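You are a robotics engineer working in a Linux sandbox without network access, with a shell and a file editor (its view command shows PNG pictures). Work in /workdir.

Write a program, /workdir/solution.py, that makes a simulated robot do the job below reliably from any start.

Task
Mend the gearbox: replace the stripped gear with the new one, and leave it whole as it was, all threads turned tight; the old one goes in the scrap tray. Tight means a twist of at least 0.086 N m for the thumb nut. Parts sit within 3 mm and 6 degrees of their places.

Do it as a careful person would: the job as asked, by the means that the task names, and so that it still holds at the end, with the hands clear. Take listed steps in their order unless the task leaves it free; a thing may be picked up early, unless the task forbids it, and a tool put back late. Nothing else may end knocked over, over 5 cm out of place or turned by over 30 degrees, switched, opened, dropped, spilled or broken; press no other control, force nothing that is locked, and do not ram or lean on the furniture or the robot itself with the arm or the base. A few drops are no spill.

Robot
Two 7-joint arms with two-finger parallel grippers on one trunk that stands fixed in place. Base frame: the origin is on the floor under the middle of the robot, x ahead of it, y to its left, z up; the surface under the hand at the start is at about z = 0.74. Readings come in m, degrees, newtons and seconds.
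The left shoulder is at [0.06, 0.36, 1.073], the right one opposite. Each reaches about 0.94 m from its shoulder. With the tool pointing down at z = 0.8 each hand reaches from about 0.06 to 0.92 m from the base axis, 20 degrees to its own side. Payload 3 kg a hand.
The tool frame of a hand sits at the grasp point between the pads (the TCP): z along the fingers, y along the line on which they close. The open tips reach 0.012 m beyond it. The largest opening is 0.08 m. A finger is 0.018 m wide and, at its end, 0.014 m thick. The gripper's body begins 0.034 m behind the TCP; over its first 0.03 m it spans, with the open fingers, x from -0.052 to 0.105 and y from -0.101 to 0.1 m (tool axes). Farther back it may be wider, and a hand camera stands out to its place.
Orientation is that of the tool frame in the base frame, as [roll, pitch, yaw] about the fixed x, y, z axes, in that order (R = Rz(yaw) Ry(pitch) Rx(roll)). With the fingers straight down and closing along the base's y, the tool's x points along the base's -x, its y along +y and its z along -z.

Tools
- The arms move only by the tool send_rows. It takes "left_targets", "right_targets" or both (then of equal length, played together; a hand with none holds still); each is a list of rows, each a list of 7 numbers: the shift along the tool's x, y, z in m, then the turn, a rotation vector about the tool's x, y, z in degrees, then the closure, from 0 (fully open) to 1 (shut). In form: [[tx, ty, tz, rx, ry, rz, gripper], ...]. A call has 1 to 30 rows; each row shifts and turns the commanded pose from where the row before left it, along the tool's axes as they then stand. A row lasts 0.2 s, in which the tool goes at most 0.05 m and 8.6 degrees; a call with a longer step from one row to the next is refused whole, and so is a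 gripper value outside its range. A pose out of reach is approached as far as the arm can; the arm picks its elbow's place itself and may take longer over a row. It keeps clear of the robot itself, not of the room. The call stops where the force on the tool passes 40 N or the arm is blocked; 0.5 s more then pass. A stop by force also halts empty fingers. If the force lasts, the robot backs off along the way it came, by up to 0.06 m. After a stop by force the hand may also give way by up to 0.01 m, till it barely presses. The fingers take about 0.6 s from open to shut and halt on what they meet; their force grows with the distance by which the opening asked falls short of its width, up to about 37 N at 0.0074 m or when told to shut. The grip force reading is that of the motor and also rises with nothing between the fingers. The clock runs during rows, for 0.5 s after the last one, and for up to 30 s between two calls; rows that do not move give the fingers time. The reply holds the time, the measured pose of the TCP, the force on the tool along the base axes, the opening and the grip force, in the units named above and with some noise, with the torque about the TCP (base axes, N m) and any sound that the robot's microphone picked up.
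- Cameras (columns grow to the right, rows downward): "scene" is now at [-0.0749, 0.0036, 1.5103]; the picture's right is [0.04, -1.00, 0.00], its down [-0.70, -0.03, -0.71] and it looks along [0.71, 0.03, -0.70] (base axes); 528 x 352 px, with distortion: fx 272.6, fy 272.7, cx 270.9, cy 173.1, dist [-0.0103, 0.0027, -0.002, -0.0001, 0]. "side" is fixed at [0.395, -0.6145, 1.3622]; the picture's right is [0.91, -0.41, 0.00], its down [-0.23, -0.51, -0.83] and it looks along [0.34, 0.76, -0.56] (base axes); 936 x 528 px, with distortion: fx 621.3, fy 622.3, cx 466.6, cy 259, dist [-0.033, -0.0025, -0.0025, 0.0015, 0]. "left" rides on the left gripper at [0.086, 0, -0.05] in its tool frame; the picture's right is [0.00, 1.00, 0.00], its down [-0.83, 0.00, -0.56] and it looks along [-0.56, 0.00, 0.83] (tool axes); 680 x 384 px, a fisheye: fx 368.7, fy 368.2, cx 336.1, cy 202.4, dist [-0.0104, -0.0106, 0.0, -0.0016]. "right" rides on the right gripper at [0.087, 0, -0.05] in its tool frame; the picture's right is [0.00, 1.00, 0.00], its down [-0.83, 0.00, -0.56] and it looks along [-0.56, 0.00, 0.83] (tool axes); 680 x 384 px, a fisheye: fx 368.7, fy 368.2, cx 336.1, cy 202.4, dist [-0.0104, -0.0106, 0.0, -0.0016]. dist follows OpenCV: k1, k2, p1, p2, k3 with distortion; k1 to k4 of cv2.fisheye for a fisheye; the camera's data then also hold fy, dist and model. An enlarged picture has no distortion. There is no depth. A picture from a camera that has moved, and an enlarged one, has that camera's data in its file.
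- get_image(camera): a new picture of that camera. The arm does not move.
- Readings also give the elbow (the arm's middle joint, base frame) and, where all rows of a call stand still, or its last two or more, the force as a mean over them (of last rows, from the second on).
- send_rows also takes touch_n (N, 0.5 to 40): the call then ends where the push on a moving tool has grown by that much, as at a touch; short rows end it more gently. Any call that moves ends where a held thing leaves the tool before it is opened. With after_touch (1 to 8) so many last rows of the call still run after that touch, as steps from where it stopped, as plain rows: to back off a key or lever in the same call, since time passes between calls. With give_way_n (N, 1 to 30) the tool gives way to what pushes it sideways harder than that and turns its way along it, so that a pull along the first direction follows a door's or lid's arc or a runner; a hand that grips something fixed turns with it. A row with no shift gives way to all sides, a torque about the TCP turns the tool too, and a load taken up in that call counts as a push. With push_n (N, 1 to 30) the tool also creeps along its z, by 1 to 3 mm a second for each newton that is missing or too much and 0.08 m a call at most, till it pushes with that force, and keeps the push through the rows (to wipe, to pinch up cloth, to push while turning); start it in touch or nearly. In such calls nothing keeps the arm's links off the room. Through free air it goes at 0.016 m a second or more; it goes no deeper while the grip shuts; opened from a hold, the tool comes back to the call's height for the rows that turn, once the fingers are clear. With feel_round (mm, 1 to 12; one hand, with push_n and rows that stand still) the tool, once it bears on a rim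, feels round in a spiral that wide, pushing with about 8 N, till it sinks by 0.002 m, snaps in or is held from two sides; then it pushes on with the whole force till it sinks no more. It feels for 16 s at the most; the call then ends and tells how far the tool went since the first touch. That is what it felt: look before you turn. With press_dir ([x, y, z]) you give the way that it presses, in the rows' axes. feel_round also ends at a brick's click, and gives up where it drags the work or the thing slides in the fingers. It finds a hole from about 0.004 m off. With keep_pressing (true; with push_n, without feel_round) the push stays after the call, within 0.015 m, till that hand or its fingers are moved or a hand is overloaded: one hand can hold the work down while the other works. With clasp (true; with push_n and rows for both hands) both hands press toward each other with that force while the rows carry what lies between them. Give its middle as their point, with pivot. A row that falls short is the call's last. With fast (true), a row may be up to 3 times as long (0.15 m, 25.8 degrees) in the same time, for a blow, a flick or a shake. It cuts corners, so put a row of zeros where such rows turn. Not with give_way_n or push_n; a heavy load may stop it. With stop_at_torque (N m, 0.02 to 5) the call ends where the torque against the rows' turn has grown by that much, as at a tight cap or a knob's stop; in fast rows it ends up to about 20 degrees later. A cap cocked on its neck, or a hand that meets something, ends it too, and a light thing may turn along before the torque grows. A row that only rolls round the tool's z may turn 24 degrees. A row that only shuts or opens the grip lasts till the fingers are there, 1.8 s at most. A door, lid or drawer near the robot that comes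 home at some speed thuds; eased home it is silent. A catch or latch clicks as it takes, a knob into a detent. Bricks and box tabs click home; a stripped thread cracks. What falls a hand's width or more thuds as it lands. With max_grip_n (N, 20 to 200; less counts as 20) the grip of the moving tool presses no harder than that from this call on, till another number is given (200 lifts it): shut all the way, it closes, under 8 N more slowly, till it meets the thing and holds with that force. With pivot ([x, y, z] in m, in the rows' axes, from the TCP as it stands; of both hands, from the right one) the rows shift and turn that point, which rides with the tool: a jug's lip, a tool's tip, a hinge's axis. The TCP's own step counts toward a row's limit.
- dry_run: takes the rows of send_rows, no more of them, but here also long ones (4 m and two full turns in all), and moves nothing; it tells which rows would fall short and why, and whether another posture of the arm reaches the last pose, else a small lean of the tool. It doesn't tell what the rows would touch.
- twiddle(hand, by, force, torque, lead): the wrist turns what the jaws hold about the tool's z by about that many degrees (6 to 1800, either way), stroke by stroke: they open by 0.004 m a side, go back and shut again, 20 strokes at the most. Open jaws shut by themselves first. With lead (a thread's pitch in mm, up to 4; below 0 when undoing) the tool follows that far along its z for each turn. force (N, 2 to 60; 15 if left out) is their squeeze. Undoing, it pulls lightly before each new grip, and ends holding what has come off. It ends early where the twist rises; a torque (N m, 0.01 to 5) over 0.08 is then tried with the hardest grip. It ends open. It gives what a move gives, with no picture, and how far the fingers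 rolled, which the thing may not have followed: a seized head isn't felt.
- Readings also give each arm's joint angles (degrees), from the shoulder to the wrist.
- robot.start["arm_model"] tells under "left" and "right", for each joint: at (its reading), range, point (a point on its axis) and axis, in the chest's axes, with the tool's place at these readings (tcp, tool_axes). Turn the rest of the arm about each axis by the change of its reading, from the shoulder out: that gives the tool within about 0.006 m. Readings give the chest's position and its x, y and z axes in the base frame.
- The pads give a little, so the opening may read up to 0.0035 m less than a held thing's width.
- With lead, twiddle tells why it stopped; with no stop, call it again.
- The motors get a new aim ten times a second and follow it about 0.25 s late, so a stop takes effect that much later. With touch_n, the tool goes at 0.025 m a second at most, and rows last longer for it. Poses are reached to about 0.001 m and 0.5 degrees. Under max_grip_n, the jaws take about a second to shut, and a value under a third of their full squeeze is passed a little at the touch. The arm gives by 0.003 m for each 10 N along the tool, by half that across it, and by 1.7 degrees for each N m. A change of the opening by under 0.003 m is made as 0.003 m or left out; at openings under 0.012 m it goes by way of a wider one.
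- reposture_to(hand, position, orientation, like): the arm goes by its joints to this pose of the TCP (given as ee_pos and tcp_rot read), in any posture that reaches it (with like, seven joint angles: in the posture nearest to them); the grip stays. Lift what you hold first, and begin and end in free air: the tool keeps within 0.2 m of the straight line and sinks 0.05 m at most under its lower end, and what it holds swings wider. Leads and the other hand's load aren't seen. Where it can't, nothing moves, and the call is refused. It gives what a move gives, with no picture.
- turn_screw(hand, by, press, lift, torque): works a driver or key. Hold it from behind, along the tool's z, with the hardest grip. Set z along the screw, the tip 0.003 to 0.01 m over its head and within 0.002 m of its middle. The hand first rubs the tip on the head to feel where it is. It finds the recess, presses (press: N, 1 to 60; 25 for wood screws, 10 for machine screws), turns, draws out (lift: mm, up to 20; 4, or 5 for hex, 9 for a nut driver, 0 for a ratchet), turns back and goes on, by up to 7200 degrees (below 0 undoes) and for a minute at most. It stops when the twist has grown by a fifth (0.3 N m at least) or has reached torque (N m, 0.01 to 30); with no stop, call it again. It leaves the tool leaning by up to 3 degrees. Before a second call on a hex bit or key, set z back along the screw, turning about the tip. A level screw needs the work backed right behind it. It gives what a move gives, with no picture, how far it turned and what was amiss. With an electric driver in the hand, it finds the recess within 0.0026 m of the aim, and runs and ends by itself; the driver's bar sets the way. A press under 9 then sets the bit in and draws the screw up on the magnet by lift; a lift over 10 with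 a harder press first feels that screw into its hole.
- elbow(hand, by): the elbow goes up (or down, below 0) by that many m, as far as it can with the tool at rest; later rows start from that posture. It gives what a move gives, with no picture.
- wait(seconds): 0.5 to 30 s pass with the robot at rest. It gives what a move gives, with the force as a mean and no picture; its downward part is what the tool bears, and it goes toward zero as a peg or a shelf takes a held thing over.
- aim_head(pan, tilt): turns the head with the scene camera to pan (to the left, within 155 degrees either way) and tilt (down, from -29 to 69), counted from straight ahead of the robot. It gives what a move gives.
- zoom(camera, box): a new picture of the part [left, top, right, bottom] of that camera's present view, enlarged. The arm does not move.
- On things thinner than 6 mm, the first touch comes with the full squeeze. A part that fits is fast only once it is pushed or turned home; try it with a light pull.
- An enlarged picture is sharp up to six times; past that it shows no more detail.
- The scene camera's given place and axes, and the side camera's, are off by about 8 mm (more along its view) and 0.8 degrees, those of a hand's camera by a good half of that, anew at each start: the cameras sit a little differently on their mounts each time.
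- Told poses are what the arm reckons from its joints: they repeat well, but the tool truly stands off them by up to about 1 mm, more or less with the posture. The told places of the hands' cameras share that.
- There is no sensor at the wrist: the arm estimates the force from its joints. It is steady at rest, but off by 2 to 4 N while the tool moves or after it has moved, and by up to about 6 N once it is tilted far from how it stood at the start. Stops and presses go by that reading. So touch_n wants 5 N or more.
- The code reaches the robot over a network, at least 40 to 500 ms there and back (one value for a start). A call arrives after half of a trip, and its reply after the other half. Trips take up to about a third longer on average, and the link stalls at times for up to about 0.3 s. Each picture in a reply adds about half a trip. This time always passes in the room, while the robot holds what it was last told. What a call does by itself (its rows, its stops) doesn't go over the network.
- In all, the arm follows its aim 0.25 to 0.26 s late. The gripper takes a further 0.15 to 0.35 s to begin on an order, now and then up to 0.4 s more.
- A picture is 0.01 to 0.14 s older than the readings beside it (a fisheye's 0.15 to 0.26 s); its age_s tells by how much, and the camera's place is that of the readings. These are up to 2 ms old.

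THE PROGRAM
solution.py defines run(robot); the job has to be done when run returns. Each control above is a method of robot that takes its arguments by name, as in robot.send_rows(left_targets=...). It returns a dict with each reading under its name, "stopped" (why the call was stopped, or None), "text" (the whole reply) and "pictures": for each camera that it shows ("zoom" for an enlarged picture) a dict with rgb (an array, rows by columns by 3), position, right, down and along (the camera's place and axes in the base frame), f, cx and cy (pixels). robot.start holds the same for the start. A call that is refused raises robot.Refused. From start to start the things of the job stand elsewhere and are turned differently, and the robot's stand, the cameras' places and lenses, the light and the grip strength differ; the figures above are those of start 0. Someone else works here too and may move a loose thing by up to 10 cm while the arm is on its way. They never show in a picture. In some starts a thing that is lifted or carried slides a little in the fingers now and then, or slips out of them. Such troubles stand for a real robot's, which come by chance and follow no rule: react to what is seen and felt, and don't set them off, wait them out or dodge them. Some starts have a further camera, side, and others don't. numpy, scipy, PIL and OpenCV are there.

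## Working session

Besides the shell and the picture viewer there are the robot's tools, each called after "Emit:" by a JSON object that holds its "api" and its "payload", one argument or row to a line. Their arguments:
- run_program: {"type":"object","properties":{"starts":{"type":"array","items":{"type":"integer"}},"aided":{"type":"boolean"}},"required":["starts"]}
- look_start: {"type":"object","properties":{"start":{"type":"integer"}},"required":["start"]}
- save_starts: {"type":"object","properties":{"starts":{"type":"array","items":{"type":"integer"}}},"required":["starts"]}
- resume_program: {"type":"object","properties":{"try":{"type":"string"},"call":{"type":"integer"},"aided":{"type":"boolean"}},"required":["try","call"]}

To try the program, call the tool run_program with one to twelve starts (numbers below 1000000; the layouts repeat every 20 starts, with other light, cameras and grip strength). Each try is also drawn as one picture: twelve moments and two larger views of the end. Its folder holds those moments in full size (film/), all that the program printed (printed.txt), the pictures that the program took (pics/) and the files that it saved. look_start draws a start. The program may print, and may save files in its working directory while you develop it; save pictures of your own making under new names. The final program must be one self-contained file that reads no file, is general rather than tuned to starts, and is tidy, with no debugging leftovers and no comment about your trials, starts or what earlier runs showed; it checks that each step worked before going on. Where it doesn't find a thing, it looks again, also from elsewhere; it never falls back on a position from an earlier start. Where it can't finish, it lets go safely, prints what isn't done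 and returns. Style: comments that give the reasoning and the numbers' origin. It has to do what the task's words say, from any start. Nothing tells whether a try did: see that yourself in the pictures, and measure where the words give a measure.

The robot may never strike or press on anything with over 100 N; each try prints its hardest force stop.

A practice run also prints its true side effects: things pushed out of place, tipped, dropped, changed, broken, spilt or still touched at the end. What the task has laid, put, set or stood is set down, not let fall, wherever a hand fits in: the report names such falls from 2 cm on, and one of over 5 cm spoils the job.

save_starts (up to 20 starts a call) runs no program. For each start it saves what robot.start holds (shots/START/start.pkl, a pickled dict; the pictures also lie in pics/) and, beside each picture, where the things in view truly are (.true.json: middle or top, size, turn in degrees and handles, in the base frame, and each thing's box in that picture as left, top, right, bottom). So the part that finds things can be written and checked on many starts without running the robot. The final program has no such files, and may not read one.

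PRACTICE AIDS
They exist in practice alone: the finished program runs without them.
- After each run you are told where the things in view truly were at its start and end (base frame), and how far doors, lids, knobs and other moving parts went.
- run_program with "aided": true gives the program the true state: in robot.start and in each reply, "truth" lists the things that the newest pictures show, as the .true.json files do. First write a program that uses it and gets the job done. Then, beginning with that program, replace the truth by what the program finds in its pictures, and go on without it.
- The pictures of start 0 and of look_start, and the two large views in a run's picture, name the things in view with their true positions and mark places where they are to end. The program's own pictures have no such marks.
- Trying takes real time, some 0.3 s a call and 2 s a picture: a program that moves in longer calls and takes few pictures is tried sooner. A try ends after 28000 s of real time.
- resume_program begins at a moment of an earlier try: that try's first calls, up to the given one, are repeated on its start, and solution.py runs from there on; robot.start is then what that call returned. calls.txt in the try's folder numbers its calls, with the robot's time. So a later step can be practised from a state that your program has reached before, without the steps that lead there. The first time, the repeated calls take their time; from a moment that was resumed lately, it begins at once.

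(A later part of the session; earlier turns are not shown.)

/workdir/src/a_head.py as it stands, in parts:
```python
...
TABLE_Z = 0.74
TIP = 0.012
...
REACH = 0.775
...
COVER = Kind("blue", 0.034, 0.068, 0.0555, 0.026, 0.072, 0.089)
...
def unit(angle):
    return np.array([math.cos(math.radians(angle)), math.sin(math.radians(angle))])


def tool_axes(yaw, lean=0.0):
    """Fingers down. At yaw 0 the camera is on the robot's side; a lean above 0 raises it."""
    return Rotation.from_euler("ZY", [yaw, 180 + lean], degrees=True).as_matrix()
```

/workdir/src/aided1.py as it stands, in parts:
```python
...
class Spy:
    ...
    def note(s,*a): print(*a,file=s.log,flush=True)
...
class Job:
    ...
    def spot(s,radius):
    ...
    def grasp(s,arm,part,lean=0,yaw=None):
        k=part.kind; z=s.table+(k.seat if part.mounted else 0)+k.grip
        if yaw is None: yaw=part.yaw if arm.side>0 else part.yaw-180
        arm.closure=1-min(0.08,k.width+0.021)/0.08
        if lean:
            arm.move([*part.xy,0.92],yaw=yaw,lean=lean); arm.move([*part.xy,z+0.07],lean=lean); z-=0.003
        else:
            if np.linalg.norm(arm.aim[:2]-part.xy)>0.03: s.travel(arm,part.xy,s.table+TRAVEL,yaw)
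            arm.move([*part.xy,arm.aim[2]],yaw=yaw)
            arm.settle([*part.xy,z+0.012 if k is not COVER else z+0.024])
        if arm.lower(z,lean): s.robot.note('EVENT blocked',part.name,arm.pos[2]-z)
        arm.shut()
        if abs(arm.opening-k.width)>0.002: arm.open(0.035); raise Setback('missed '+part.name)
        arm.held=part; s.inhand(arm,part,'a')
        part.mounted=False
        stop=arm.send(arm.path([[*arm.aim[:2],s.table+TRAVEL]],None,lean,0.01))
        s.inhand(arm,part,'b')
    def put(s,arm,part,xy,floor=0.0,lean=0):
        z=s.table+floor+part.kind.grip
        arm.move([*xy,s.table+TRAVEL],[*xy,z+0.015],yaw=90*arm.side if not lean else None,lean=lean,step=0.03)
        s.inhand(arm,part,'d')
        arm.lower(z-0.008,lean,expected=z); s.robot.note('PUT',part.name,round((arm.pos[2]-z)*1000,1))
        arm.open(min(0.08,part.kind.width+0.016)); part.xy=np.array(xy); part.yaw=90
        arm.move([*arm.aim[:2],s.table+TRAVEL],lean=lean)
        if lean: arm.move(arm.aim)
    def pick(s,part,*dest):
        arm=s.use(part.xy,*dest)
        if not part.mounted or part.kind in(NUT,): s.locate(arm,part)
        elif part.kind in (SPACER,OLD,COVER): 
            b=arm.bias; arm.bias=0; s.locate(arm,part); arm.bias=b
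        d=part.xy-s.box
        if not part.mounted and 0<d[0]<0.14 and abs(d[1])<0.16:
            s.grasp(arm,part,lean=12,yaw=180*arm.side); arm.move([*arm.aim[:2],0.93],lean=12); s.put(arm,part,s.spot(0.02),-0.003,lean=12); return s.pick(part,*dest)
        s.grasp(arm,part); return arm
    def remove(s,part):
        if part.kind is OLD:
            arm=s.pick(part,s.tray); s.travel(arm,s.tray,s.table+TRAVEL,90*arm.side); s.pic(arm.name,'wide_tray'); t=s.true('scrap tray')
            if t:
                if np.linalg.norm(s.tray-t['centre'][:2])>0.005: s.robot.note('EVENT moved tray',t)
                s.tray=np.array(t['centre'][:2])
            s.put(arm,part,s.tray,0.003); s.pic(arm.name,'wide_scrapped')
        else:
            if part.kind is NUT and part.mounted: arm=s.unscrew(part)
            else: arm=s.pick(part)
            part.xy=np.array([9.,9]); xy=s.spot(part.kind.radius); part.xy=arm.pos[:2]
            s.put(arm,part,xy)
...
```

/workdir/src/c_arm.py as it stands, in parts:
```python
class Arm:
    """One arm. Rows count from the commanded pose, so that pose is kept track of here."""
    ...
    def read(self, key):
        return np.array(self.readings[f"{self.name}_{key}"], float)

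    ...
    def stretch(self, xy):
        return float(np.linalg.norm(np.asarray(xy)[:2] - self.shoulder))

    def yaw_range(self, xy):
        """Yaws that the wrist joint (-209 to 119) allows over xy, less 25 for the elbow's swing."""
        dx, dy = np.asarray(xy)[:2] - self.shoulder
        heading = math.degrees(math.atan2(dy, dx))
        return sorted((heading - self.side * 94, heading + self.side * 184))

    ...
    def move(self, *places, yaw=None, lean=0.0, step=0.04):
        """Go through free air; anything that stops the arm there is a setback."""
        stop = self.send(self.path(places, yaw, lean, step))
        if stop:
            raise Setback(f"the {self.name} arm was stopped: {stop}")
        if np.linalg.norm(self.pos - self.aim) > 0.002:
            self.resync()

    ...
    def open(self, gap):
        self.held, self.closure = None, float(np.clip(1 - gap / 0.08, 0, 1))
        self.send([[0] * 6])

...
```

View /workdir/m.png

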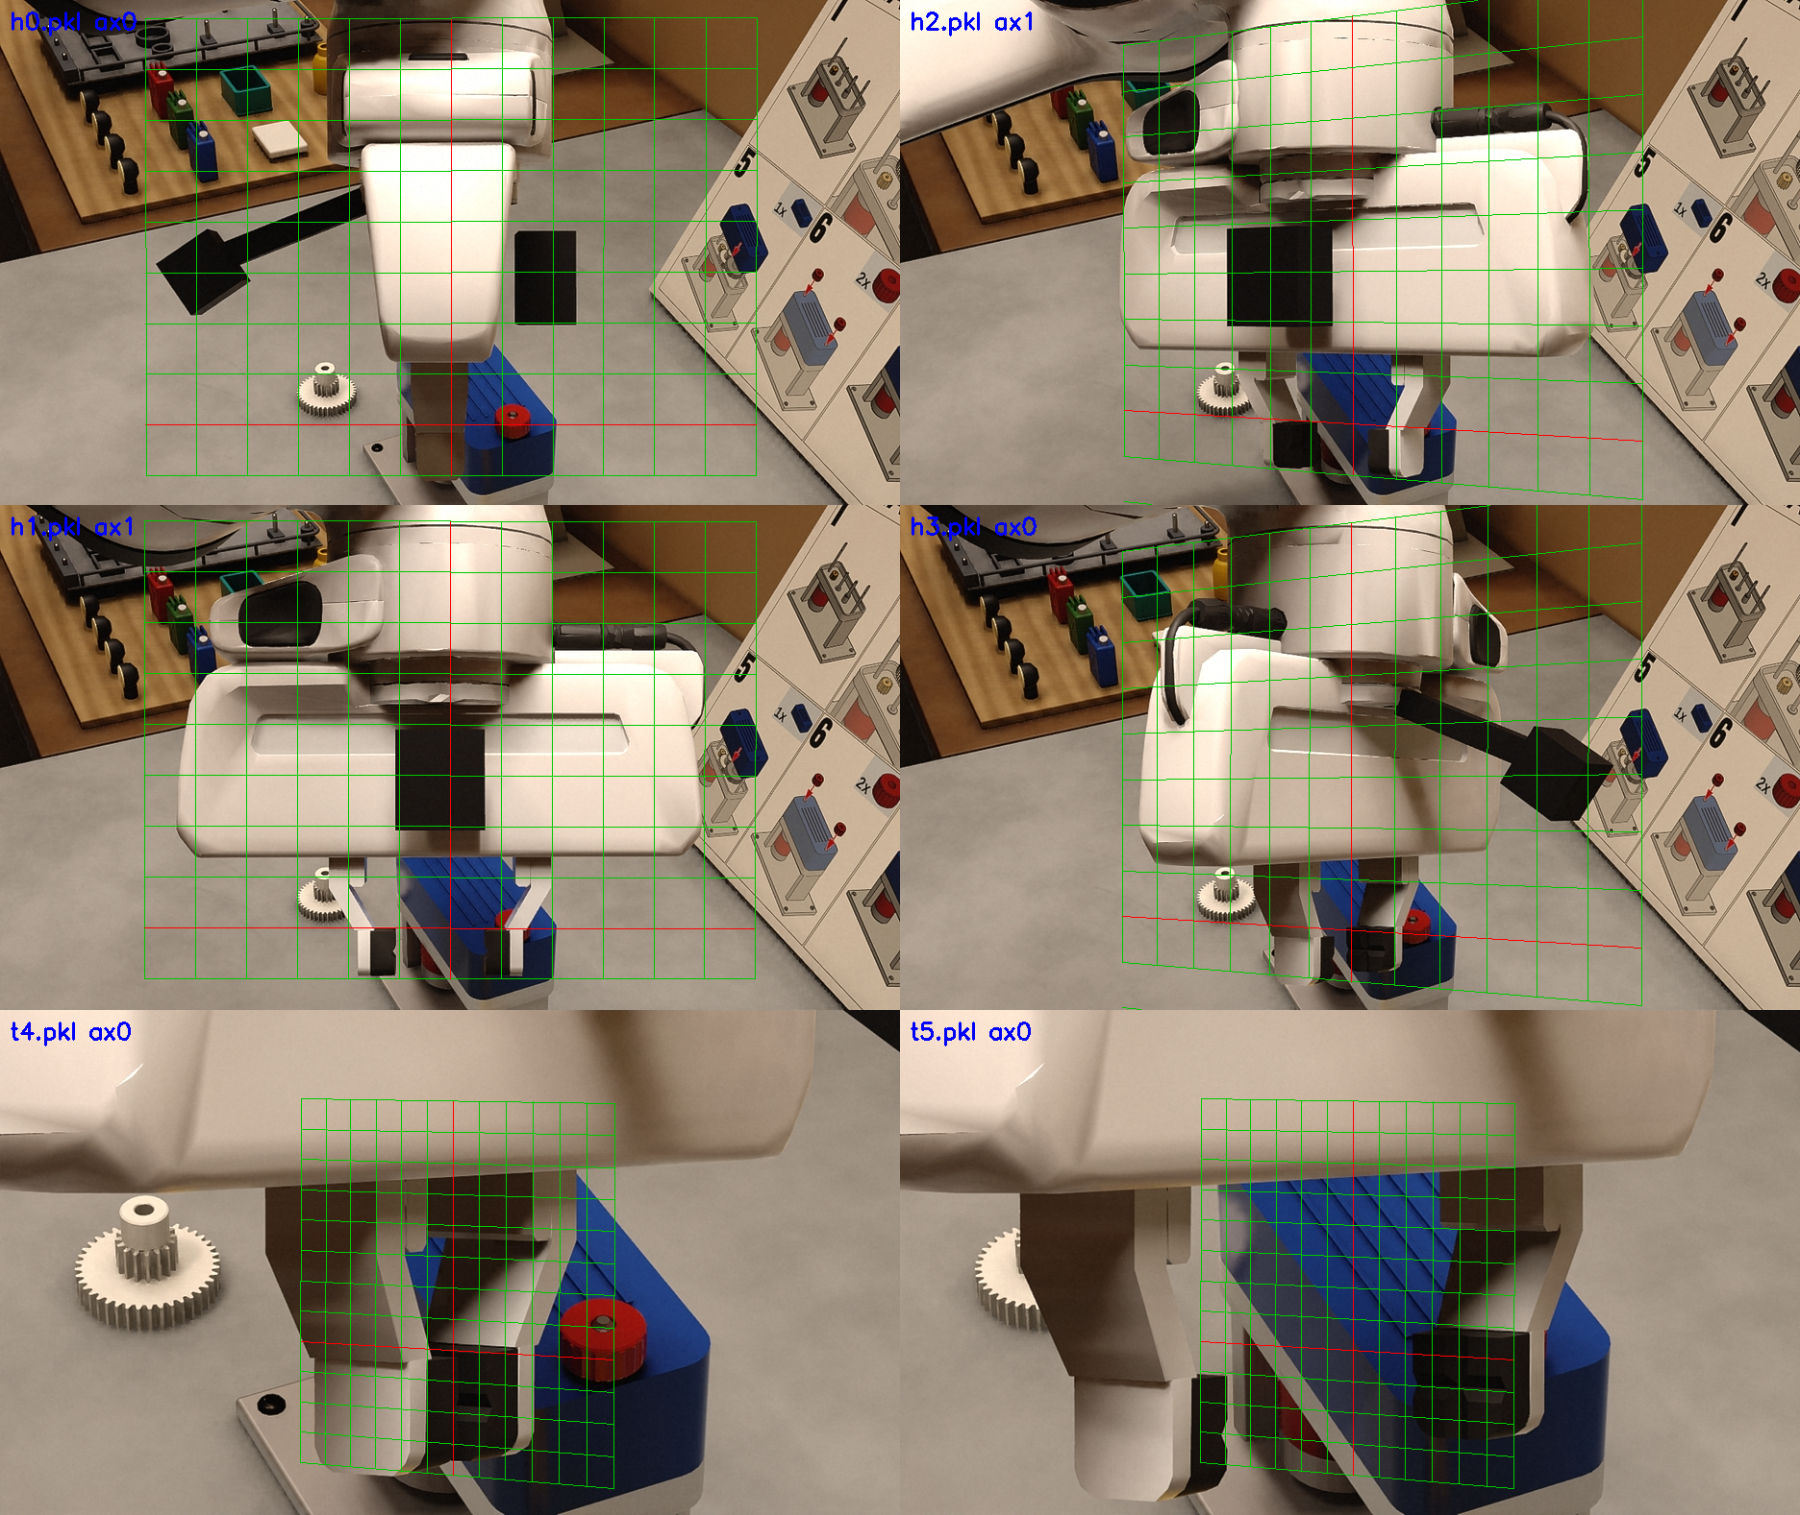

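```bash
cd /workdir
cat > src/plan.py <<'E'

def hand_outline(gap):
    """Points on the underside of the hand, in tool axes."""
    points = [(x, s * (gap / 2 + y), z) for x in (-0.009, 0, 0.009) for s in (-1, 1)
              for y, z in ((0, TIP), (0.007, TIP), (0.014, TIP), (0.026, -0.022))]
    points += [(x, y, z) for x, z in ((-0.019, -0.034), (0, -0.034), (0.019, -0.034),
                                      (-0.03, -0.09), (0.03, -0.09))
               for y in np.linspace(-0.1, 0.1, 21)]
    points += [(x, y, -0.046) for x in (-0.03, -0.041, -0.052) for y in (-0.016, -0.005, 0.005, 0.016)]
    points += [(x, y, z) for y in (-0.012, -0.004, 0.004, 0.012)
               for x, z in ((0.109, -0.069), (0.102, -0.06), (0.095, -0.05), (0.084, -0.056),
                            (0.073, -0.062), (0.06, -0.078), (0.045, -0.085))]
    return np.array(points)


def plan_grasp(arm, place, gap, blocks, back, options):
    """Choose the (yaw, lean) that keeps the hand clearest."""
    outline = hand_outline(gap)

    def cost(option):
        yaw, lean = option
        axes = tool_axes(yaw, lean)
        points = place + outline @ axes.T
        total = 0.0
        for middle, heading, half, top in blocks:
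            along, across = unit(heading), unit(heading + 90)
            gaps = np.abs((points[:, :2] - middle) @ np.stack([along, across], 1)) - half
            clearance = np.maximum(gaps.max(1), points[:, 2] - top).min()
            total += 30 * max(0.0, 0.007 - clearance)
        total += max(0.0, np.max(points[:, 0] - back - 0.5 * (points[:, 2] - TABLE_Z)) + 0.01)
        total += 10 * max(0.0, arm.stretch(place - 0.21 * axes[:, 2]) - REACH - 0.01)
        return total + (0.008 + 0.0002 * lean) * (lean > 0) + 0.00002 * abs(yaw - 90 * arm.side)

    best = min(options, key=cost)
    return best, cost(best)

E
python - <<'E'
import re
s=open('/workdir/src/aided1.py').read()
old=s[s.index("        d=part.xy-s.box\n"):s.index("    def remove(s,part):")]
new='''        if part.mounted or part.kind is COVER: s.grasp(arm,part); return arm
        lo,hi=arm.yaw_range(part.xy); t=s.table
        blocks=[(s.box,90,[.075,.04],t+.006),(s.box,90,[.062,.028],t+(.12 if s.parts[2].mounted else .072)),(s.box,90,[.025,.003],t+.102)]+[(s.box+[0,a],90,[.003,.003],t+.12) for a in(-.053,.053)]
        (yaw,lean),c=plan_grasp(arm,np.array([*part.xy,t+part.kind.grip]),part.kind.width+.021,blocks,max(part.xy[0]+.045,s.box[0]+.1),[(y,l) for y in range(-270,271,10) if lo<=y<=hi for l in (0,10,15,20)])
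        s.robot.note('PLAN',part.name,yaw,lean,round(c,4))
        if lean:
            s.grasp(arm,part,lean=lean,yaw=yaw); arm.move([*arm.aim[:2],0.93],lean=lean); s.put(arm,part,s.spot(0.02),-0.002,lean=lean); return s.pick(part,*dest)
        s.grasp(arm,part,yaw=yaw); return arm
'''
s=s.replace(old,new).replace("z+0.07],lean=lean); z-=0.003","z+0.07],lean=lean); z-=0.002")
open('/workdir/src/aided1.py','w').write(s)
E
cat src/a_head.py src/c_arm.py src/plan.py src/aided1.py > solution.py && python - <<'E'
import pickle,numpy as np
from solution import *
st=pickle.load(open('shots/0/start.pkl','rb'))
for box,g,h in [((.592,.054),(.689,.104),'left'),((.592,.054),(.666,.059),'left'),((.592,.004),(.672,.094),'left'),((.642,.004),(.743,-.018),'right'),((.592,-.096),(.492,-.124),'right'),((.692,.104),(.67,-.038),'left'),((.692,.004),(.648,.153),'left')]:
    arm=Arm(None,st,h); box=np.array(box); t=.74; lo,hi=arm.yaw_range(g)
    blocks=[(box,90,[.075,.04],t+.006),(box,90,[.062,.028],t+.072),(box,90,[.025,.003],t+.102)]+[(box+[0,a],90,[.003,.003],t+.12) for a in(-.053,.053)]
    print(g,lo,hi,plan_grasp(arm,np.array([*g,.769]),.035,blocks,max(g[0]+.045,box[0]+.1),[(y,l) for y in range(-270,271,10) if lo<=y<=hi for l in (0,10,15,20)]))
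E
```

```text
(0.689, 0.104) -206.14608871617406 71.85391128382594 ((-20, 0), 0.0014000000000000002)
(0.666, 0.059) -210.4135755762181 67.58642442378189 ((0, 20), np.float64(0.031880196665220906))
(0.672, 0.094) -207.49171866600463 70.50828133399537 ((-10, 0), 0.0016)
(0.743, -0.018) -67.4014032883984 210.5985967116016 ((150, 10), 0.0112)
(0.492, -0.124) -65.35238354319112 212.64761645680886 ((40, 0), 0.001)
(0.67, -0.038) -217.12280111612185 60.87719888387815 ((-90, 0), np.float64(3.0704605524789486e-15))
(0.648, 0.153) -203.39414926976946 74.60585073023054 ((-90, 0), 0.0)
```

Emit:
{"api": "run_program", "payload": {
  "starts": [0,1,4,5,8,9,11,13],
  "aided": true
}}

```text
start 0: the program ran to its end; ended at 8 s after 5 calls; force stops 0; side effects: none; picture: runs/013_start0/film.png
truly, at the start (base frame, m): new gear middle [0.648, 0.153, 0.754], turned 41.0 degrees; gearbox cover middle [0.692, 0.004, 0.829], turned -90.0 degrees; thumb nut middle [0.692, 0.057, 0.852], turned -90.0 degrees; thumb nut middle [0.692, -0.049, 0.852], turned -90.0 degrees; scrap tray top [0.644, -0.179, 0.744], turned 100.0 degrees; scrap tray middle [0.644, -0.179, 0.751], turned -80.0 degrees; spot lamp middle [0.592, 0.49, 0.765], turned -90.0 degrees; model jerry can middle [0.659, 0.494, 0.772], turned -90.0 degrees; inner ring middle [0.68, -0.306, 0.753], turned -90.0 degrees; spot lamp middle [0.592, 0.54, 0.765], turned -90.0 degrees; rear rim half middle [0.68, -0.399, 0.773], turned -90.0 degrees; model jerry can middle [0.659, 0.562, 0.772], turned -90.0 degrees; cooler lid middle [0.737, 0.515, 0.755], turned -90.0 degrees
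truly, at the end (base frame, m): new gear middle [0.648, 0.153, 0.754], turned 41.0 degrees; gearbox cover middle [0.692, 0.004, 0.829], turned -90.0 degrees; thumb nut middle [0.692, 0.057, 0.852], turned -90.0 degrees; thumb nut middle [0.692, -0.049, 0.852], turned -90.0 degrees; scrap tray top [0.644, -0.179, 0.744], turned 100.0 degrees; spot lamp middle [0.592, 0.49, 0.765], turned -90.0 degrees; spot lamp middle [0.592, 0.54, 0.765], turned -90.0 degrees; spot lamp middle [0.592, 0.59, 0.765], turned -90.0 degrees; model jerry can middle [0.659, 0.494, 0.772], turned -90.0 degrees; model jerry can middle [0.659, 0.562, 0.772], turned -90.0 degrees; rear rim half middle [0.68, -0.399, 0.773], turned -90.0 degrees
FAILED TypeError("'NoneType' object is not subscriptable")

start 1: the program ran to its end; ended at 5 s after 5 calls; force stops 0; side effects: none; picture: runs/013_start1/film.png
truly, at the start (base frame, m): new gear middle [0.526, 0.13, 0.754], turned 110.0 degrees; gearbox cover middle [0.592, -0.096, 0.829], turned -90.0 degrees; thumb nut middle [0.592, -0.043, 0.852], turned -90.0 degrees; thumb nut middle [0.592, -0.149, 0.852], turned -90.0 degrees; scrap tray top [0.627, -0.258, 0.744], turned 92.0 degrees; inner ring middle [0.58, -0.406, 0.753], turned -90.0 degrees; model jerry can middle [0.559, 0.394, 0.772], turned -90.0 degrees; scrap tray middle [0.627, -0.258, 0.751], turned -88.0 degrees; rear rim half middle [0.58, -0.499, 0.773], turned -90.0 degrees; spot lamp middle [0.492, 0.39, 0.765], turned -90.0 degrees; cooler lid middle [0.637, 0.415, 0.755], turned -90.0 degrees; crawler tyre middle [0.71, -0.451, 0.76], turned -90.0 degrees; model jerry can middle [0.559, 0.462, 0.772], turned -90.0 degrees; model fire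 extinguisher middle [0.719, 0.425, 0.772], turned -90.0 degrees; spot lamp middle [0.492, 0.44, 0.765], turned -90.0 degrees; spot lamp middle [0.492, 0.49, 0.765], turned -90.0 degrees
truly, at the end (base frame, m): new gear middle [0.526, 0.13, 0.754], turned 110.0 degrees; gearbox cover middle [0.592, -0.096, 0.829], turned -90.0 degrees; thumb nut middle [0.592, -0.043, 0.852], turned -90.0 degrees; thumb nut middle [0.592, -0.149, 0.852], turned -90.0 degrees; scrap tray top [0.627, -0.258, 0.744], turned 92.0 degrees; spot lamp middle [0.492, 0.44, 0.765], turned -90.0 degrees; spot lamp middle [0.492, 0.49, 0.765], turned -90.0 degrees; spot lamp middle [0.492, 0.39, 0.765], turned -90.0 degrees; model jerry can middle [0.559, 0.462, 0.772], turned -90.0 degrees; model jerry can middle [0.559, 0.394, 0.772], turned -90.0 degrees; model jerry can middle [0.559, 0.53, 0.772], turned -90.0 degrees; inner ring middle [0.58, -0.406, 0.753], turned -90.0 degrees; rear rim half middle [0.58, -0.499, 0.773], turned -90.0 degrees; cooler lid middle [0.637, 0.415, 0.755], turned -90.0 degrees; model cooler middle [0.637, 0.515, 0.762], turned -90.0 degrees
FAILED TypeError("'NoneType' object is not subscriptable")

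start 4: the program ran to its end; ended at 8 s after 5 calls; force stops 0; side effects: none; picture: runs/013_start4/film.png
truly, at the start (base frame, m): new gear middle [0.689, 0.104, 0.754], turned -144.0 degrees; gearbox cover middle [0.592, 0.054, 0.829], turned -90.0 degrees; thumb nut middle [0.592, 0.107, 0.852], turned -90.0 degrees; thumb nut middle [0.592, 0.001, 0.852], turned -90.0 degrees; scrap tray top [0.622, -0.145, 0.744], turned -27.0 degrees; inner ring middle [0.58, -0.256, 0.753], turned -90.0 degrees; scrap tray middle [0.622, -0.145, 0.751], turned 153.0 degrees; rear rim half middle [0.58, -0.349, 0.773], turned -90.0 degrees; crawler tyre middle [0.71, -0.301, 0.76], turned -90.0 degrees; gearbox leaflet middle [0.878, 0.013, 0.873], turned -103.0 degrees; front rim half middle [0.71, -0.441, 0.75], turned -90.0 degrees; model jerry can middle [0.559, 0.544, 0.772], turned -90.0 degrees; cooler lid middle [0.637, 0.565, 0.755], turned -90.0 degrees; spot lamp middle [0.492, 0.54, 0.765], turned -90.0 degrees; model fire extinguisher middle [0.719, 0.575, 0.772], turned -90.0 degrees
truly, at the end (base frame, m): new gear middle [0.689, 0.104, 0.754], turned -144.0 degrees; gearbox cover middle [0.592, 0.054, 0.829], turned -90.0 degrees; thumb nut middle [0.592, 0.107, 0.852], turned -90.0 degrees; thumb nut middle [0.592, 0.001, 0.852], turned -90.0 degrees; scrap tray top [0.622, -0.145, 0.744], turned -27.0 degrees; spot lamp middle [0.492, 0.54, 0.765], turned -90.0 degrees; spot lamp middle [0.492, 0.59, 0.765], turned -90.0 degrees; model jerry can middle [0.559, 0.544, 0.772], turned -90.0 degrees; spot lamp middle [0.492, 0.64, 0.765], turned -90.0 degrees; model jerry can middle [0.559, 0.612, 0.772], turned -90.0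 degrees; rear rim half middle [0.58, -0.349, 0.773], turned -90.0 degrees; model jerry can middle [0.559, 0.68, 0.772], turned -90.0 degrees; inner ring middle [0.58, -0.256, 0.753], turned -90.0 degrees; cooler lid middle [0.637, 0.565, 0.755], turned -90.0 degrees
FAILED TypeError("'NoneType' object is not subscriptable")

start 5: the program ran to its end; ended at 7 s after 5 calls; force stops 0; side effects: none; picture: runs/013_start5/film.png
truly, at the start (base frame, m): new gear middle [0.666, 0.059, 0.754], turned 112.0 degrees; gearbox cover middle [0.592, 0.054, 0.829], turned -90.0 degrees; thumb nut middle [0.592, 0.107, 0.852], turned -90.0 degrees; thumb nut middle [0.592, 0.001, 0.852], turned -90.0 degrees; scrap tray top [0.621, -0.103, 0.744], turned 19.0 degrees; inner ring middle [0.58, -0.256, 0.753], turned -90.0 degrees; scrap tray middle [0.621, -0.103, 0.751], turned -161.0 degrees; gearbox leaflet middle [0.821, 0.143, 0.873], turned -93.0 degrees; rear rim half middle [0.58, -0.349, 0.773], turned -90.0 degrees; crawler tyre middle [0.71, -0.301, 0.76], turned -90.0 degrees
truly, at the end (base frame, m): new gear middle [0.666, 0.059, 0.754], turned 112.0 degrees; gearbox cover middle [0.592, 0.054, 0.829], turned -90.0 degrees; thumb nut middle [0.592, 0.107, 0.852], turned -90.0 degrees; thumb nut middle [0.592, 0.001, 0.852], turned -90.0 degrees; scrap tray top [0.621, -0.103, 0.744], turned 19.0 degrees; spot lamp middle [0.492, 0.54, 0.765], turned -90.0 degrees; spot lamp middle [0.492, 0.59, 0.765], turned -90.0 degrees; model jerry can middle [0.559, 0.544, 0.772], turned -90.0 degrees; spot lamp middle [0.492, 0.64, 0.765], turned -90.0 degrees; model jerry can middle [0.559, 0.612, 0.772], turned -90.0 degrees; rear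 rim half middle [0.58, -0.349, 0.773], turned -90.0 degrees; model jerry can middle [0.559, 0.68, 0.772], turned -90.0 degrees; inner ring middle [0.58, -0.256, 0.753], turned -90.0 degrees; cooler lid middle [0.637, 0.565, 0.755], turned -90.0 degrees
FAILED TypeError("'NoneType' object is not subscriptable")

start 8: the program ran to its end; ended at 919 s after 500 calls; force stops 0; side effects: none; picture: runs/013_start8/film.png
truly, at the start (base frame, m): new gear middle [0.492, -0.124, 0.754], turned -140.0 degrees; gearbox cover middle [0.592, -0.096, 0.829], turned -90.0 degrees; thumb nut middle [0.592, -0.043, 0.852], turned -90.0 degrees; thumb nut middle [0.592, -0.149, 0.852], turned -90.0 degrees; scrap tray top [0.523, -0.27, 0.744], turned 90.0 degrees; inner ring middle [0.58, -0.406, 0.753], turned -90.0 degrees; rear rim half middle [0.58, -0.499, 0.773], turned -90.0 degrees; scrap tray middle [0.523, -0.27, 0.751], turned -90.0 degrees; crawler tyre middle [0.71, -0.451, 0.76], turned -90.0 degrees; spot lamp middle [0.492, 0.39, 0.765], turned -90.0 degrees; model jerry can middle [0.559, 0.394, 0.772], turned -90.0 degrees
truly, at the end (base frame, m): new gear middle [0.592, -0.087, 0.819], turned -90.0 degrees; gearbox cover middle [0.593, -0.097, 0.829], turned -90.0 degrees; thumb nut middle [0.592, -0.043, 0.852], turned 11.0 degrees; thumb nut middle [0.592, -0.149, 0.852], turned 18.0 degrees; stripped gear middle [0.523, -0.27, 0.758], turned -90.0 degrees; scrap tray top [0.523, -0.27, 0.744], turned 90.0 degrees; spot lamp middle [0.492, 0.44, 0.765], turned -90.0 degrees; spot lamp middle [0.492, 0.49, 0.765], turned -90.0 degrees; spot lamp middle [0.492, 0.39, 0.765], turned -90.0 degrees; model jerry can middle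 [0.559, 0.462, 0.772], turned -90.0 degrees; model jerry can middle [0.559, 0.394, 0.772], turned -90.0 degrees; model jerry can middle [0.559, 0.53, 0.772], turned -90.0 degrees; inner ring middle [0.58, -0.406, 0.753], turned -90.0 degrees; rear rim half middle [0.58, -0.499, 0.773], turned -90.0 degrees; scrap tray middle [0.523, -0.27, 0.751], turned -90.0 degrees; cooler lid middle [0.637, 0.415, 0.755], turned -90.0 degrees

start 9: the program ran to its end; ended at 8 s after 5 calls; force stops 0; side effects: none; picture: runs/013_start9/film.png
truly, at the start (base frame, m): new gear middle [0.587, 0.106, 0.754], turned 62.0 degrees; gearbox cover middle [0.742, 0.104, 0.829], turned -90.0 degrees; thumb nut middle [0.742, 0.157, 0.852], turned -90.0 degrees; thumb nut middle [0.742, 0.051, 0.852], turned -90.0 degrees; scrap tray top [0.688, -0.076, 0.744], turned 99.0 degrees; scrap tray middle [0.688, -0.076, 0.751], turned -81.0 degrees; inner ring middle [0.73, -0.206, 0.753], turned -90.0 degrees; rear rim half middle [0.73, -0.299, 0.773], turned -90.0 degrees; crawler tyre middle [0.86, -0.251, 0.76], turned -90.0 degrees; gearbox leaflet middle [0.95, 0.089, 0.873], turned -93.0 degrees
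truly, at the end (base frame, m): new gear middle [0.587, 0.106, 0.754], turned 62.0 degrees; gearbox cover middle [0.742, 0.104, 0.829], turned -90.0 degrees; thumb nut middle [0.742, 0.157, 0.852], turned -90.0 degrees; thumb nut middle [0.742, 0.051, 0.852], turned -90.0 degrees; scrap tray top [0.688, -0.076, 0.744], turned 99.0 degrees; spot lamp middle [0.642, 0.59, 0.765], turned -90.0 degrees; spot lamp middle [0.642, 0.64, 0.765], turned -90.0 degrees
FAILED TypeError("'NoneType' object is not subscriptable")

start 11: the program ran to its end; ended at 7 s after 5 calls; force stops 0; side effects: none; picture: runs/013_start11/film.png
truly, at the start (base frame, m): new gear middle [0.67, -0.038, 0.754], turned -20.0 degrees; gearbox cover middle [0.692, 0.104, 0.829], turned -90.0 degrees; thumb nut middle [0.692, 0.157, 0.852], turned -90.0 degrees; thumb nut middle [0.692, 0.051, 0.852], turned -90.0 degrees; scrap tray top [0.653, 0.292, 0.744], turned -46.0 degrees; scrap tray middle [0.653, 0.292, 0.751], turned 134.0 degrees; spot lamp middle [0.592, 0.59, 0.765], turned -90.0 degrees; model jerry can middle [0.659, 0.594, 0.772], turned -90.0 degrees; spot lamp middle [0.592, 0.64, 0.765], turned -90.0 degrees
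truly, at the end (base frame, m): new gear middle [0.67, -0.038, 0.754], turned -20.0 degrees; gearbox cover middle [0.692, 0.104, 0.829], turned -90.0 degrees; thumb nut middle [0.692, 0.157, 0.852], turned -90.0 degrees; thumb nut middle [0.692, 0.051, 0.852], turned -90.0 degrees; scrap tray top [0.653, 0.292, 0.744], turned -46.0 degrees; spot lamp middle [0.592, 0.59, 0.765], turned -90.0 degrees; spot lamp middle [0.592, 0.64, 0.765], turned -90.0 degrees; model jerry can middle [0.659, 0.594, 0.772], turned -90.0 degrees; spot lamp middle [0.592, 0.69, 0.765], turned -90.0 degrees
FAILED TypeError("'NoneType' object is not subscriptable")

start 13: the program ran to its end; ended at 8 s after 5 calls; force stops 0; side effects: none; picture: runs/013_start13/film.png
truly, at the start (base frame, m): new gear middle [0.743, -0.018, 0.754], turned 64.0 degrees; gearbox cover middle [0.642, 0.004, 0.829], turned -90.0 degrees; thumb nut middle [0.642, 0.057, 0.852], turned -90.0 degrees; thumb nut middle [0.642, -0.049, 0.852], turned -90.0 degrees; scrap tray top [0.514, -0.091, 0.744], turned 91.0 degrees; inner ring middle [0.63, -0.306, 0.753], turned -90.0 degrees; crawler tyre middle [0.76, -0.351, 0.76], turned -90.0 degrees; rear rim half middle [0.63, -0.399, 0.773], turned -90.0 degrees; scrap tray middle [0.514, -0.091, 0.751], turned -89.0 degrees; front rim half middle [0.76, -0.491, 0.75], turned -90.0 degrees; spot lamp middle [0.542, 0.49, 0.765], turned -90.0 degrees; model jerry can middle [0.609, 0.494, 0.772], turned -90.0 degrees
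truly, at the end (base frame, m): new gear middle [0.743, -0.018, 0.754], turned 64.0 degrees; gearbox cover middle [0.642, 0.004, 0.829], turned -90.0 degrees; thumb nut middle [0.642, 0.057, 0.852], turned -90.0 degrees; thumb nut middle [0.642, -0.049, 0.852], turned -90.0 degrees; scrap tray top [0.514, -0.091, 0.744], turned 91.0 degrees; spot lamp middle [0.542, 0.49, 0.765], turned -90.0 degrees; spot lamp middle [0.542, 0.54, 0.765], turned -90.0 degrees; spot lamp middle [0.542, 0.59, 0.765], turned -90.0 degrees; model jerry can middle [0.609, 0.494, 0.772], turned -90.0 degrees; model jerry can middle [0.609, 0.562, 0.772], turned -90.0 degrees; rear rim half middle [0.63, -0.399, 0.773], turned -90.0 degrees; model jerry can middle [0.609, 0.63, 0.772], turned -90.0 degrees; inner ring middle [0.63, -0.306, 0.753], turned -90.0 degrees
FAILED TypeError("'NoneType' object is not subscriptable")
```

```bash
cd /workdir; grep -v "^  #" runs/013_start8/log.txt | cut -c1-200; grep STOP runs/013_start8/log.txt | sed 's/.*STOP//' | sed 's/[-0-9.]\+/N/g' | sort | uniq -c | cut -c1-300; python -c "
import pickle;print(pickle.load(open('runs/013_start0/p002_headz_start.pkl','rb'))['truth'])" | cut -c1-1500
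```

```text
PRESS gearbox cover right 0.3 0.007
STEP remove thumb nut
INHAND thumb nut a [-0.3  0.3  0.1] tilt 0
INHAND thumb nut b [ 1.  -0.1 -0.2] tilt 0
INHAND thumb nut d [ 0.5 -0.3 -0.2] tilt 0
PUT thumb nut -0.2
STEP remove thumb nut
INHAND thumb nut a [ 0.6 -0.1  0.3] tilt 0
INHAND thumb nut b [ 0.4 -0.3  0.3] tilt 0
INHAND thumb nut d [ 1.  -0.4 -0.8] tilt 0
PUT thumb nut -0.3
STEP remove gearbox cover
INHAND gearbox cover a [ 0.1 -0.4 -0.2] tilt 0
INHAND gearbox cover b [ 0.1 -0.  -0.1] tilt 0
INHAND gearbox cover d [-0.  -0.3  0.4] tilt 0
PUT gearbox cover -0.3
STEP remove brass spacer
INHAND brass spacer a [0.  0.  0.8] tilt 1
INHAND brass spacer b [ 0.  -0.6  0.9] tilt 1
INHAND brass spacer d [-0.5  0.1  0.6] tilt 1
PUT brass spacer 0.3
STEP remove output gear
INHAND output gear a [ 0.2  0.2 -0.6] tilt 0
INHAND output gear b [-0.2  0.1 -0.6] tilt 0
INHAND output gear d [ 0.3 -0.4  0.3] tilt 0
PUT output gear -0.1
STEP remove stripped gear
INHAND stripped gear a [-0.6  0.1 -0.7] tilt 1
INHAND stripped gear b [-1.  -0.6 -0.3] tilt 1
INHAND stripped gear d [-0.1 -0.3 -0.7] tilt 0
PUT stripped gear 0.2
STEP mount new gear
PLAN new gear 40 0 0.001
INHAND new gear a [ 0.  -0.2  0.1] tilt 0
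INHAND new gear b [ 0.7 -0.3 -0. ] tilt 0
INHAND new gear c [ 0.7 -0.5 -0.1] tilt 0
LOWERED new gear over home -0.1 entry 28.0 aim err [-0.   1.2]
INHAND new gear e [ 0.6 -0.2 -0.1] tilt 1
PRESS new gear right 0.2 0.007
MOUNTED {'name': 'new gear', 'centre': [0.592, -0.087, 0.819], 'size': [0.037, 0.037, 0.028], 'yaw': -90.0, 'tilt': 0, 'foot_top_z': [0.805, 0.833]}
STEP mount output gear
PLAN output gear 90 0 0.0
INHAND output gear a [-0.5 -0.   1.1] tilt 0
INHAND output gear b [-0.6 -0.3  0.4] tilt 0
INHAND output gear c [ 0.1  0.2 -0.5] tilt 0
LOWERED output gear over home 0.3 entry 27.0 aim err [0.6 0.1]
INHAND output gear e [-0.1  0.1 -0.2] tilt 0
PRESS output gear right 9.8 0.007
MOUNTED {'name': 'output gear', 'centre': [0.592, -0.117, 0.823], 'size': [0.041, 0.041, 0.017], 'yaw': -90.0, 'tilt': 0, 'foot_top_z': [0.815, 0.832]}
STEP mount brass spacer
PLAN brass spacer 90 0 0.0
INHAND brass spacer a [-0.2  0.1  0.4] tilt 0
INHAND brass spacer b [-0.4 -0.8  0.8] tilt 0
INHAND brass spacer c [-0.3  0.1  0.6] tilt 0
LOWERED brass spacer over home 9.1 entry 10.0 aim err [0.7 0.2]
FELT 0.2
INHAND brass spacer e [ 0.  -0.3  0.2] tilt 0
PRESS brass spacer right 0.2 0.0067
MOUNTED {'name': 'brass spacer', 'centre': [0.592, -0.117, 0.837], 'size': [0.013, 0.013, 0.01], 'yaw': -90.0, 'tilt': 0, 'foot_top_z': [0.832, 0.842]}
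STEP mount gearbox cover
INHAND gearbox cover a [-0.3 -0.5  0.8] tilt 0
INHAND gearbox cover b [0.2 0.1 0.4] tilt 0
INHAND gearbox cover c [ 0.3 -0.2  1.4] tilt 0
LOWERED gearbox cover over home 0.6 entry 17.0 aim err [ 0.1 -0.9]
INHAND gearbox cover e [0.4 0.  0.6] tilt 0
PRESS gearbox cover right 0.3 0.0074
MOUNTED {'name': 'gearbox cover', 'centre': [0.593, -0.097, 0.829], 'size': [0.124, 0.056, 0.034], 'yaw': -90.0, 'tilt': 0, 'foot_top_z': [0.812, 0.846]}
STEP mount thumb nut
PLAN thumb nut 90 0 0.0
INHAND thumb nut a [-0.6 -0.3  0.4] tilt 0
INHAND thumb nut b [-0.9 -0.5  0.5] tilt 0
INHAND thumb nut c [-0.5  0.1  0.3] tilt 0
LOWERED thumb nut over home 6.7 entry 9.0 aim err [-0.2 -1. ]
FELT 0.2
INHAND thumb nut e [-0.6 -0.3  0.2] tilt 0
STROKE 0 {'name': 'thumb nut', 'centre': [0.592, -0.149, 0.856], 'size': [0.018, 0.018, 0.012], 'yaw': -122.0, 'tilt': 0, 'foot_top_z': [0.85, 0.862]}
STROKE 1 {'name': 'thumb nut', 'centre': [0.592, -0.149, 0.856], 'size': [0.018, 0.018, 0.012], 'yaw': 159.0, 'tilt': 0, 'foot_top_z': [0.85, 0.862]}
STROKE 2 {'name': 'thumb nut', 'centre': [0.592, -0.149, 0.856], 'size': [0.018, 0.018, 0.012], 'yaw': -111.0, 'tilt': 0, 'foot_top_z': [0.85, 0.862]}
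STROKE 3 {'name': 'thumb nut', 'centre': [0.592, -0.149, 0.856], 'size': [0.018, 0.018, 0.012], 'yaw': -140.0, 'tilt': 0, 'foot_top_z': [0.85, 0.862]}
STROKE 4 {'name': 'thumb nut', 'centre': [0.592, -0.149, 0.855], 'size': [0.018, 0.018, 0.012], 'yaw': -44.0, 'tilt': 0, 'foot_top_z': [0.849, 0.861]}
STROKE 5 {'name': 'thumb nut', 'centre': [0.592, -0.149, 0.854], 'size': [0.018, 0.018, 0.012], 'yaw': 70.0, 'tilt': 0, 'foot_top_z': [0.848, 0.86]}
STROKE 6 {'name': 'thumb nut', 'centre': [0.592, -0.149, 0.854], 'size': [0.018, 0.018, 0.012], 'yaw': -121.0, 'tilt': 0, 'foot_top_z': [0.848, 0.86]}
PRESS thumb nut right 0.3 0.0081
MOUNTED {'name': 'thumb nut', 'centre': [0.592, -0.149, 0.852], 'size': [0.018, 0.018, 0.012], 'yaw': 18.0, 'tilt': 0, 'foot_top_z': [0.846, 0.858]}
STEP mount thumb nut
PLAN thumb nut 90 0 0.0
INHAND thumb nut a [-0.4 -1.   0.1] tilt 1
INHAND thumb nut b [-0.1 -0.2  0.4] tilt 1
INHAND thumb nut c [-0.5 -0.4 -0.4] tilt 1
LOWERED thumb nut over home -0.1 entry 9.0 aim err [-0.3  0.3]
INHAND thumb nut e [ 0.2 -0.3 -0.1] tilt 0
STROKE 0 {'name': 'thumb nut', 'centre': [0.592, -0.043, 0.856], 'size': [0.018, 0.018, 0.012], 'yaw': 34.0, 'tilt': 0, 'foot_top_z': [0.85, 0.862]}
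STROKE 1 {'name': 'thumb nut', 'centre': [0.592, -0.043, 0.856], 'size': [0.018, 0.018, 0.012], 'yaw': -40.0, 'tilt': 0, 'foot_top_z': [0.85, 0.862]}
STROKE 2 {'name': 'thumb nut', 'centre': [0.592, -0.043, 0.855], 'size': [0.018, 0.018, 0.012], 'yaw': 158.0, 'tilt': 0, 'foot_top_z': [0.849, 0.861]}
STROKE 3 {'name': 'thumb nut', 'centre': [0.592, -0.043, 0.855], 'size': [0.018, 0.018, 0.012], 'yaw': -101.0, 'tilt': 0, 'foot_top_z': [0.849, 0.861]}
STROKE 4 {'name': 'thumb nut', 'centre': [0.592, -0.043, 0.854], 'size': [0.018, 0.018, 0.012], 'yaw': -11.0, 'tilt': 0, 'foot_top_z': [0.848, 0.86]}
STROKE 5 {'name': 'thumb nut', 'centre': [0.592, -0.043, 0.854], 'size': [0.018, 0.018, 0.012], 'yaw': 79.0, 'tilt': 0, 'foot_top_z': [0.848, 0.86]}
STROKE 6 {'name': 'thumb nut', 'centre': [0.592, -0.043, 0.853], 'size': [0.018, 0.018, 0.012], 'yaw': 169.0, 'tilt': 0, 'foot_top_z': [0.847, 0.859]}
STROKE 7 {'name': 'thumb nut', 'centre': [0.592, -0.043, 0.852], 'size': [0.018, 0.018, 0.012], 'yaw': -101.0, 'tilt': 0, 'foot_top_z': [0.846, 0.858]}
STROKE 8 {'name': 'thumb nut', 'centre': [0.592, -0.043, 0.852], 'size': [0.018, 0.018, 0.012], 'yaw': 93.0, 'tilt': 0, 'foot_top_z': [0.846, 0.858]}
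PRESS thumb nut right 0.5 0.007
MOUNTED {'name': 'thumb nut', 'centre': [0.592, -0.043, 0.852], 'size': [0.018, 0.018, 0.012], 'yaw': 11.0, 'tilt': 0, 'foot_top_z': [0.846, 0.858]}
      2  stopped in row N (right hand): it sank and bears again, or is held from two sides; the commanded pose is now the measured one the right tool went since the first touch: [N, N, N]
     26  stopped in row N (right hand): the force on the tool changed by as much as was asked; the commanded pose now lies on the row's line, as far along as the tool got 
      8  stopped in row N (right hand): the torque grew by the amount asked; the commanded pose is now the measured one 
      2  the twist at the wrist rose to the torque asked for fingers rolled: N / strokes: N / stopped: the twist at the wrist rose to the torque asked for
[{'name': 'new gear', 'centre': [0.648, 0.153, 0.754], 'size': [0.037, 0.037, 0.028], 'yaw': 41.0, 'tilt': 0, 'foot_top_z': [0.74, 0.768]}, {'name': 'gearbox cover', 'centre': [0.692, 0.004, 0.829], 'size': [0.124, 0.056, 0.034], 'yaw': -90.0, 'tilt': 0, 'foot_top_z': [0.812, 0.846]}, {'name': 'thumb nut', 'centre': [0.692, 0.057, 0.852], 'size': [0.018, 0.018, 0.012], 'yaw': -90.0, 'tilt': 0, 'foot_top_z': [0.846, 0.858]}, {'name': 'thumb nut', 'centre': [0.692, -0.049, 0.852], 'size': [0.018, 0.018, 0.012], 'yaw': -90.0, 'tilt': 0, 'foot_top_z': [0.846, 0.858]}, {'name': 'scrap tray', 'top': [0.644, -0.179, 0.744], 'size': [0.09, 0.09], 'yaw': 100.0}, {'name': 'spot lamp', 'centre': [0.592, 0.49, 0.765], 'size': [0.022, 0.016, 0.032], 'yaw': -90.0, 'tilt': 0, 'foot_top_z': [0.749, 0.781]}, {'name': 'spot lamp', 'centre': [0.592, 0.54, 0.765], 'size': [0.022, 0.016, 0.032], 'yaw': -90.0, 'tilt': 0, 'foot_top_z': [0.749, 0.781]}, {'name': 'spot lamp', 'centre': [0.592,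 0.59, 0.765], 'size': [0.022, 0.016, 0.032], 'yaw': -90.0, 'tilt': 0, 'foot_top_z': [0.749, 0.781]}, {'name': 'model jerry can', 'centre': [0.659, 0.494, 0.772], 'size': [0.035, 0.017, 0.047], 'yaw': -90.0, 'tilt': 0, 'foot_top_z': [0.749, 0.796]}, {'name': 'model jerry can', 'centre': [0.659, 0.562, 0.772], 'size': [0.035, 0.017, 0.047], 'yaw': -90.0, 'tilt': 0, 'foot_top_z': [0.749, 0.796]}, {'name': 'rear rim half', 'centre': [0.68, -0.399, 0.773], 'size': [0.06, 0.06, 0.066], 'yaw': -90.0, 'tilt': 0, 'foot_
```

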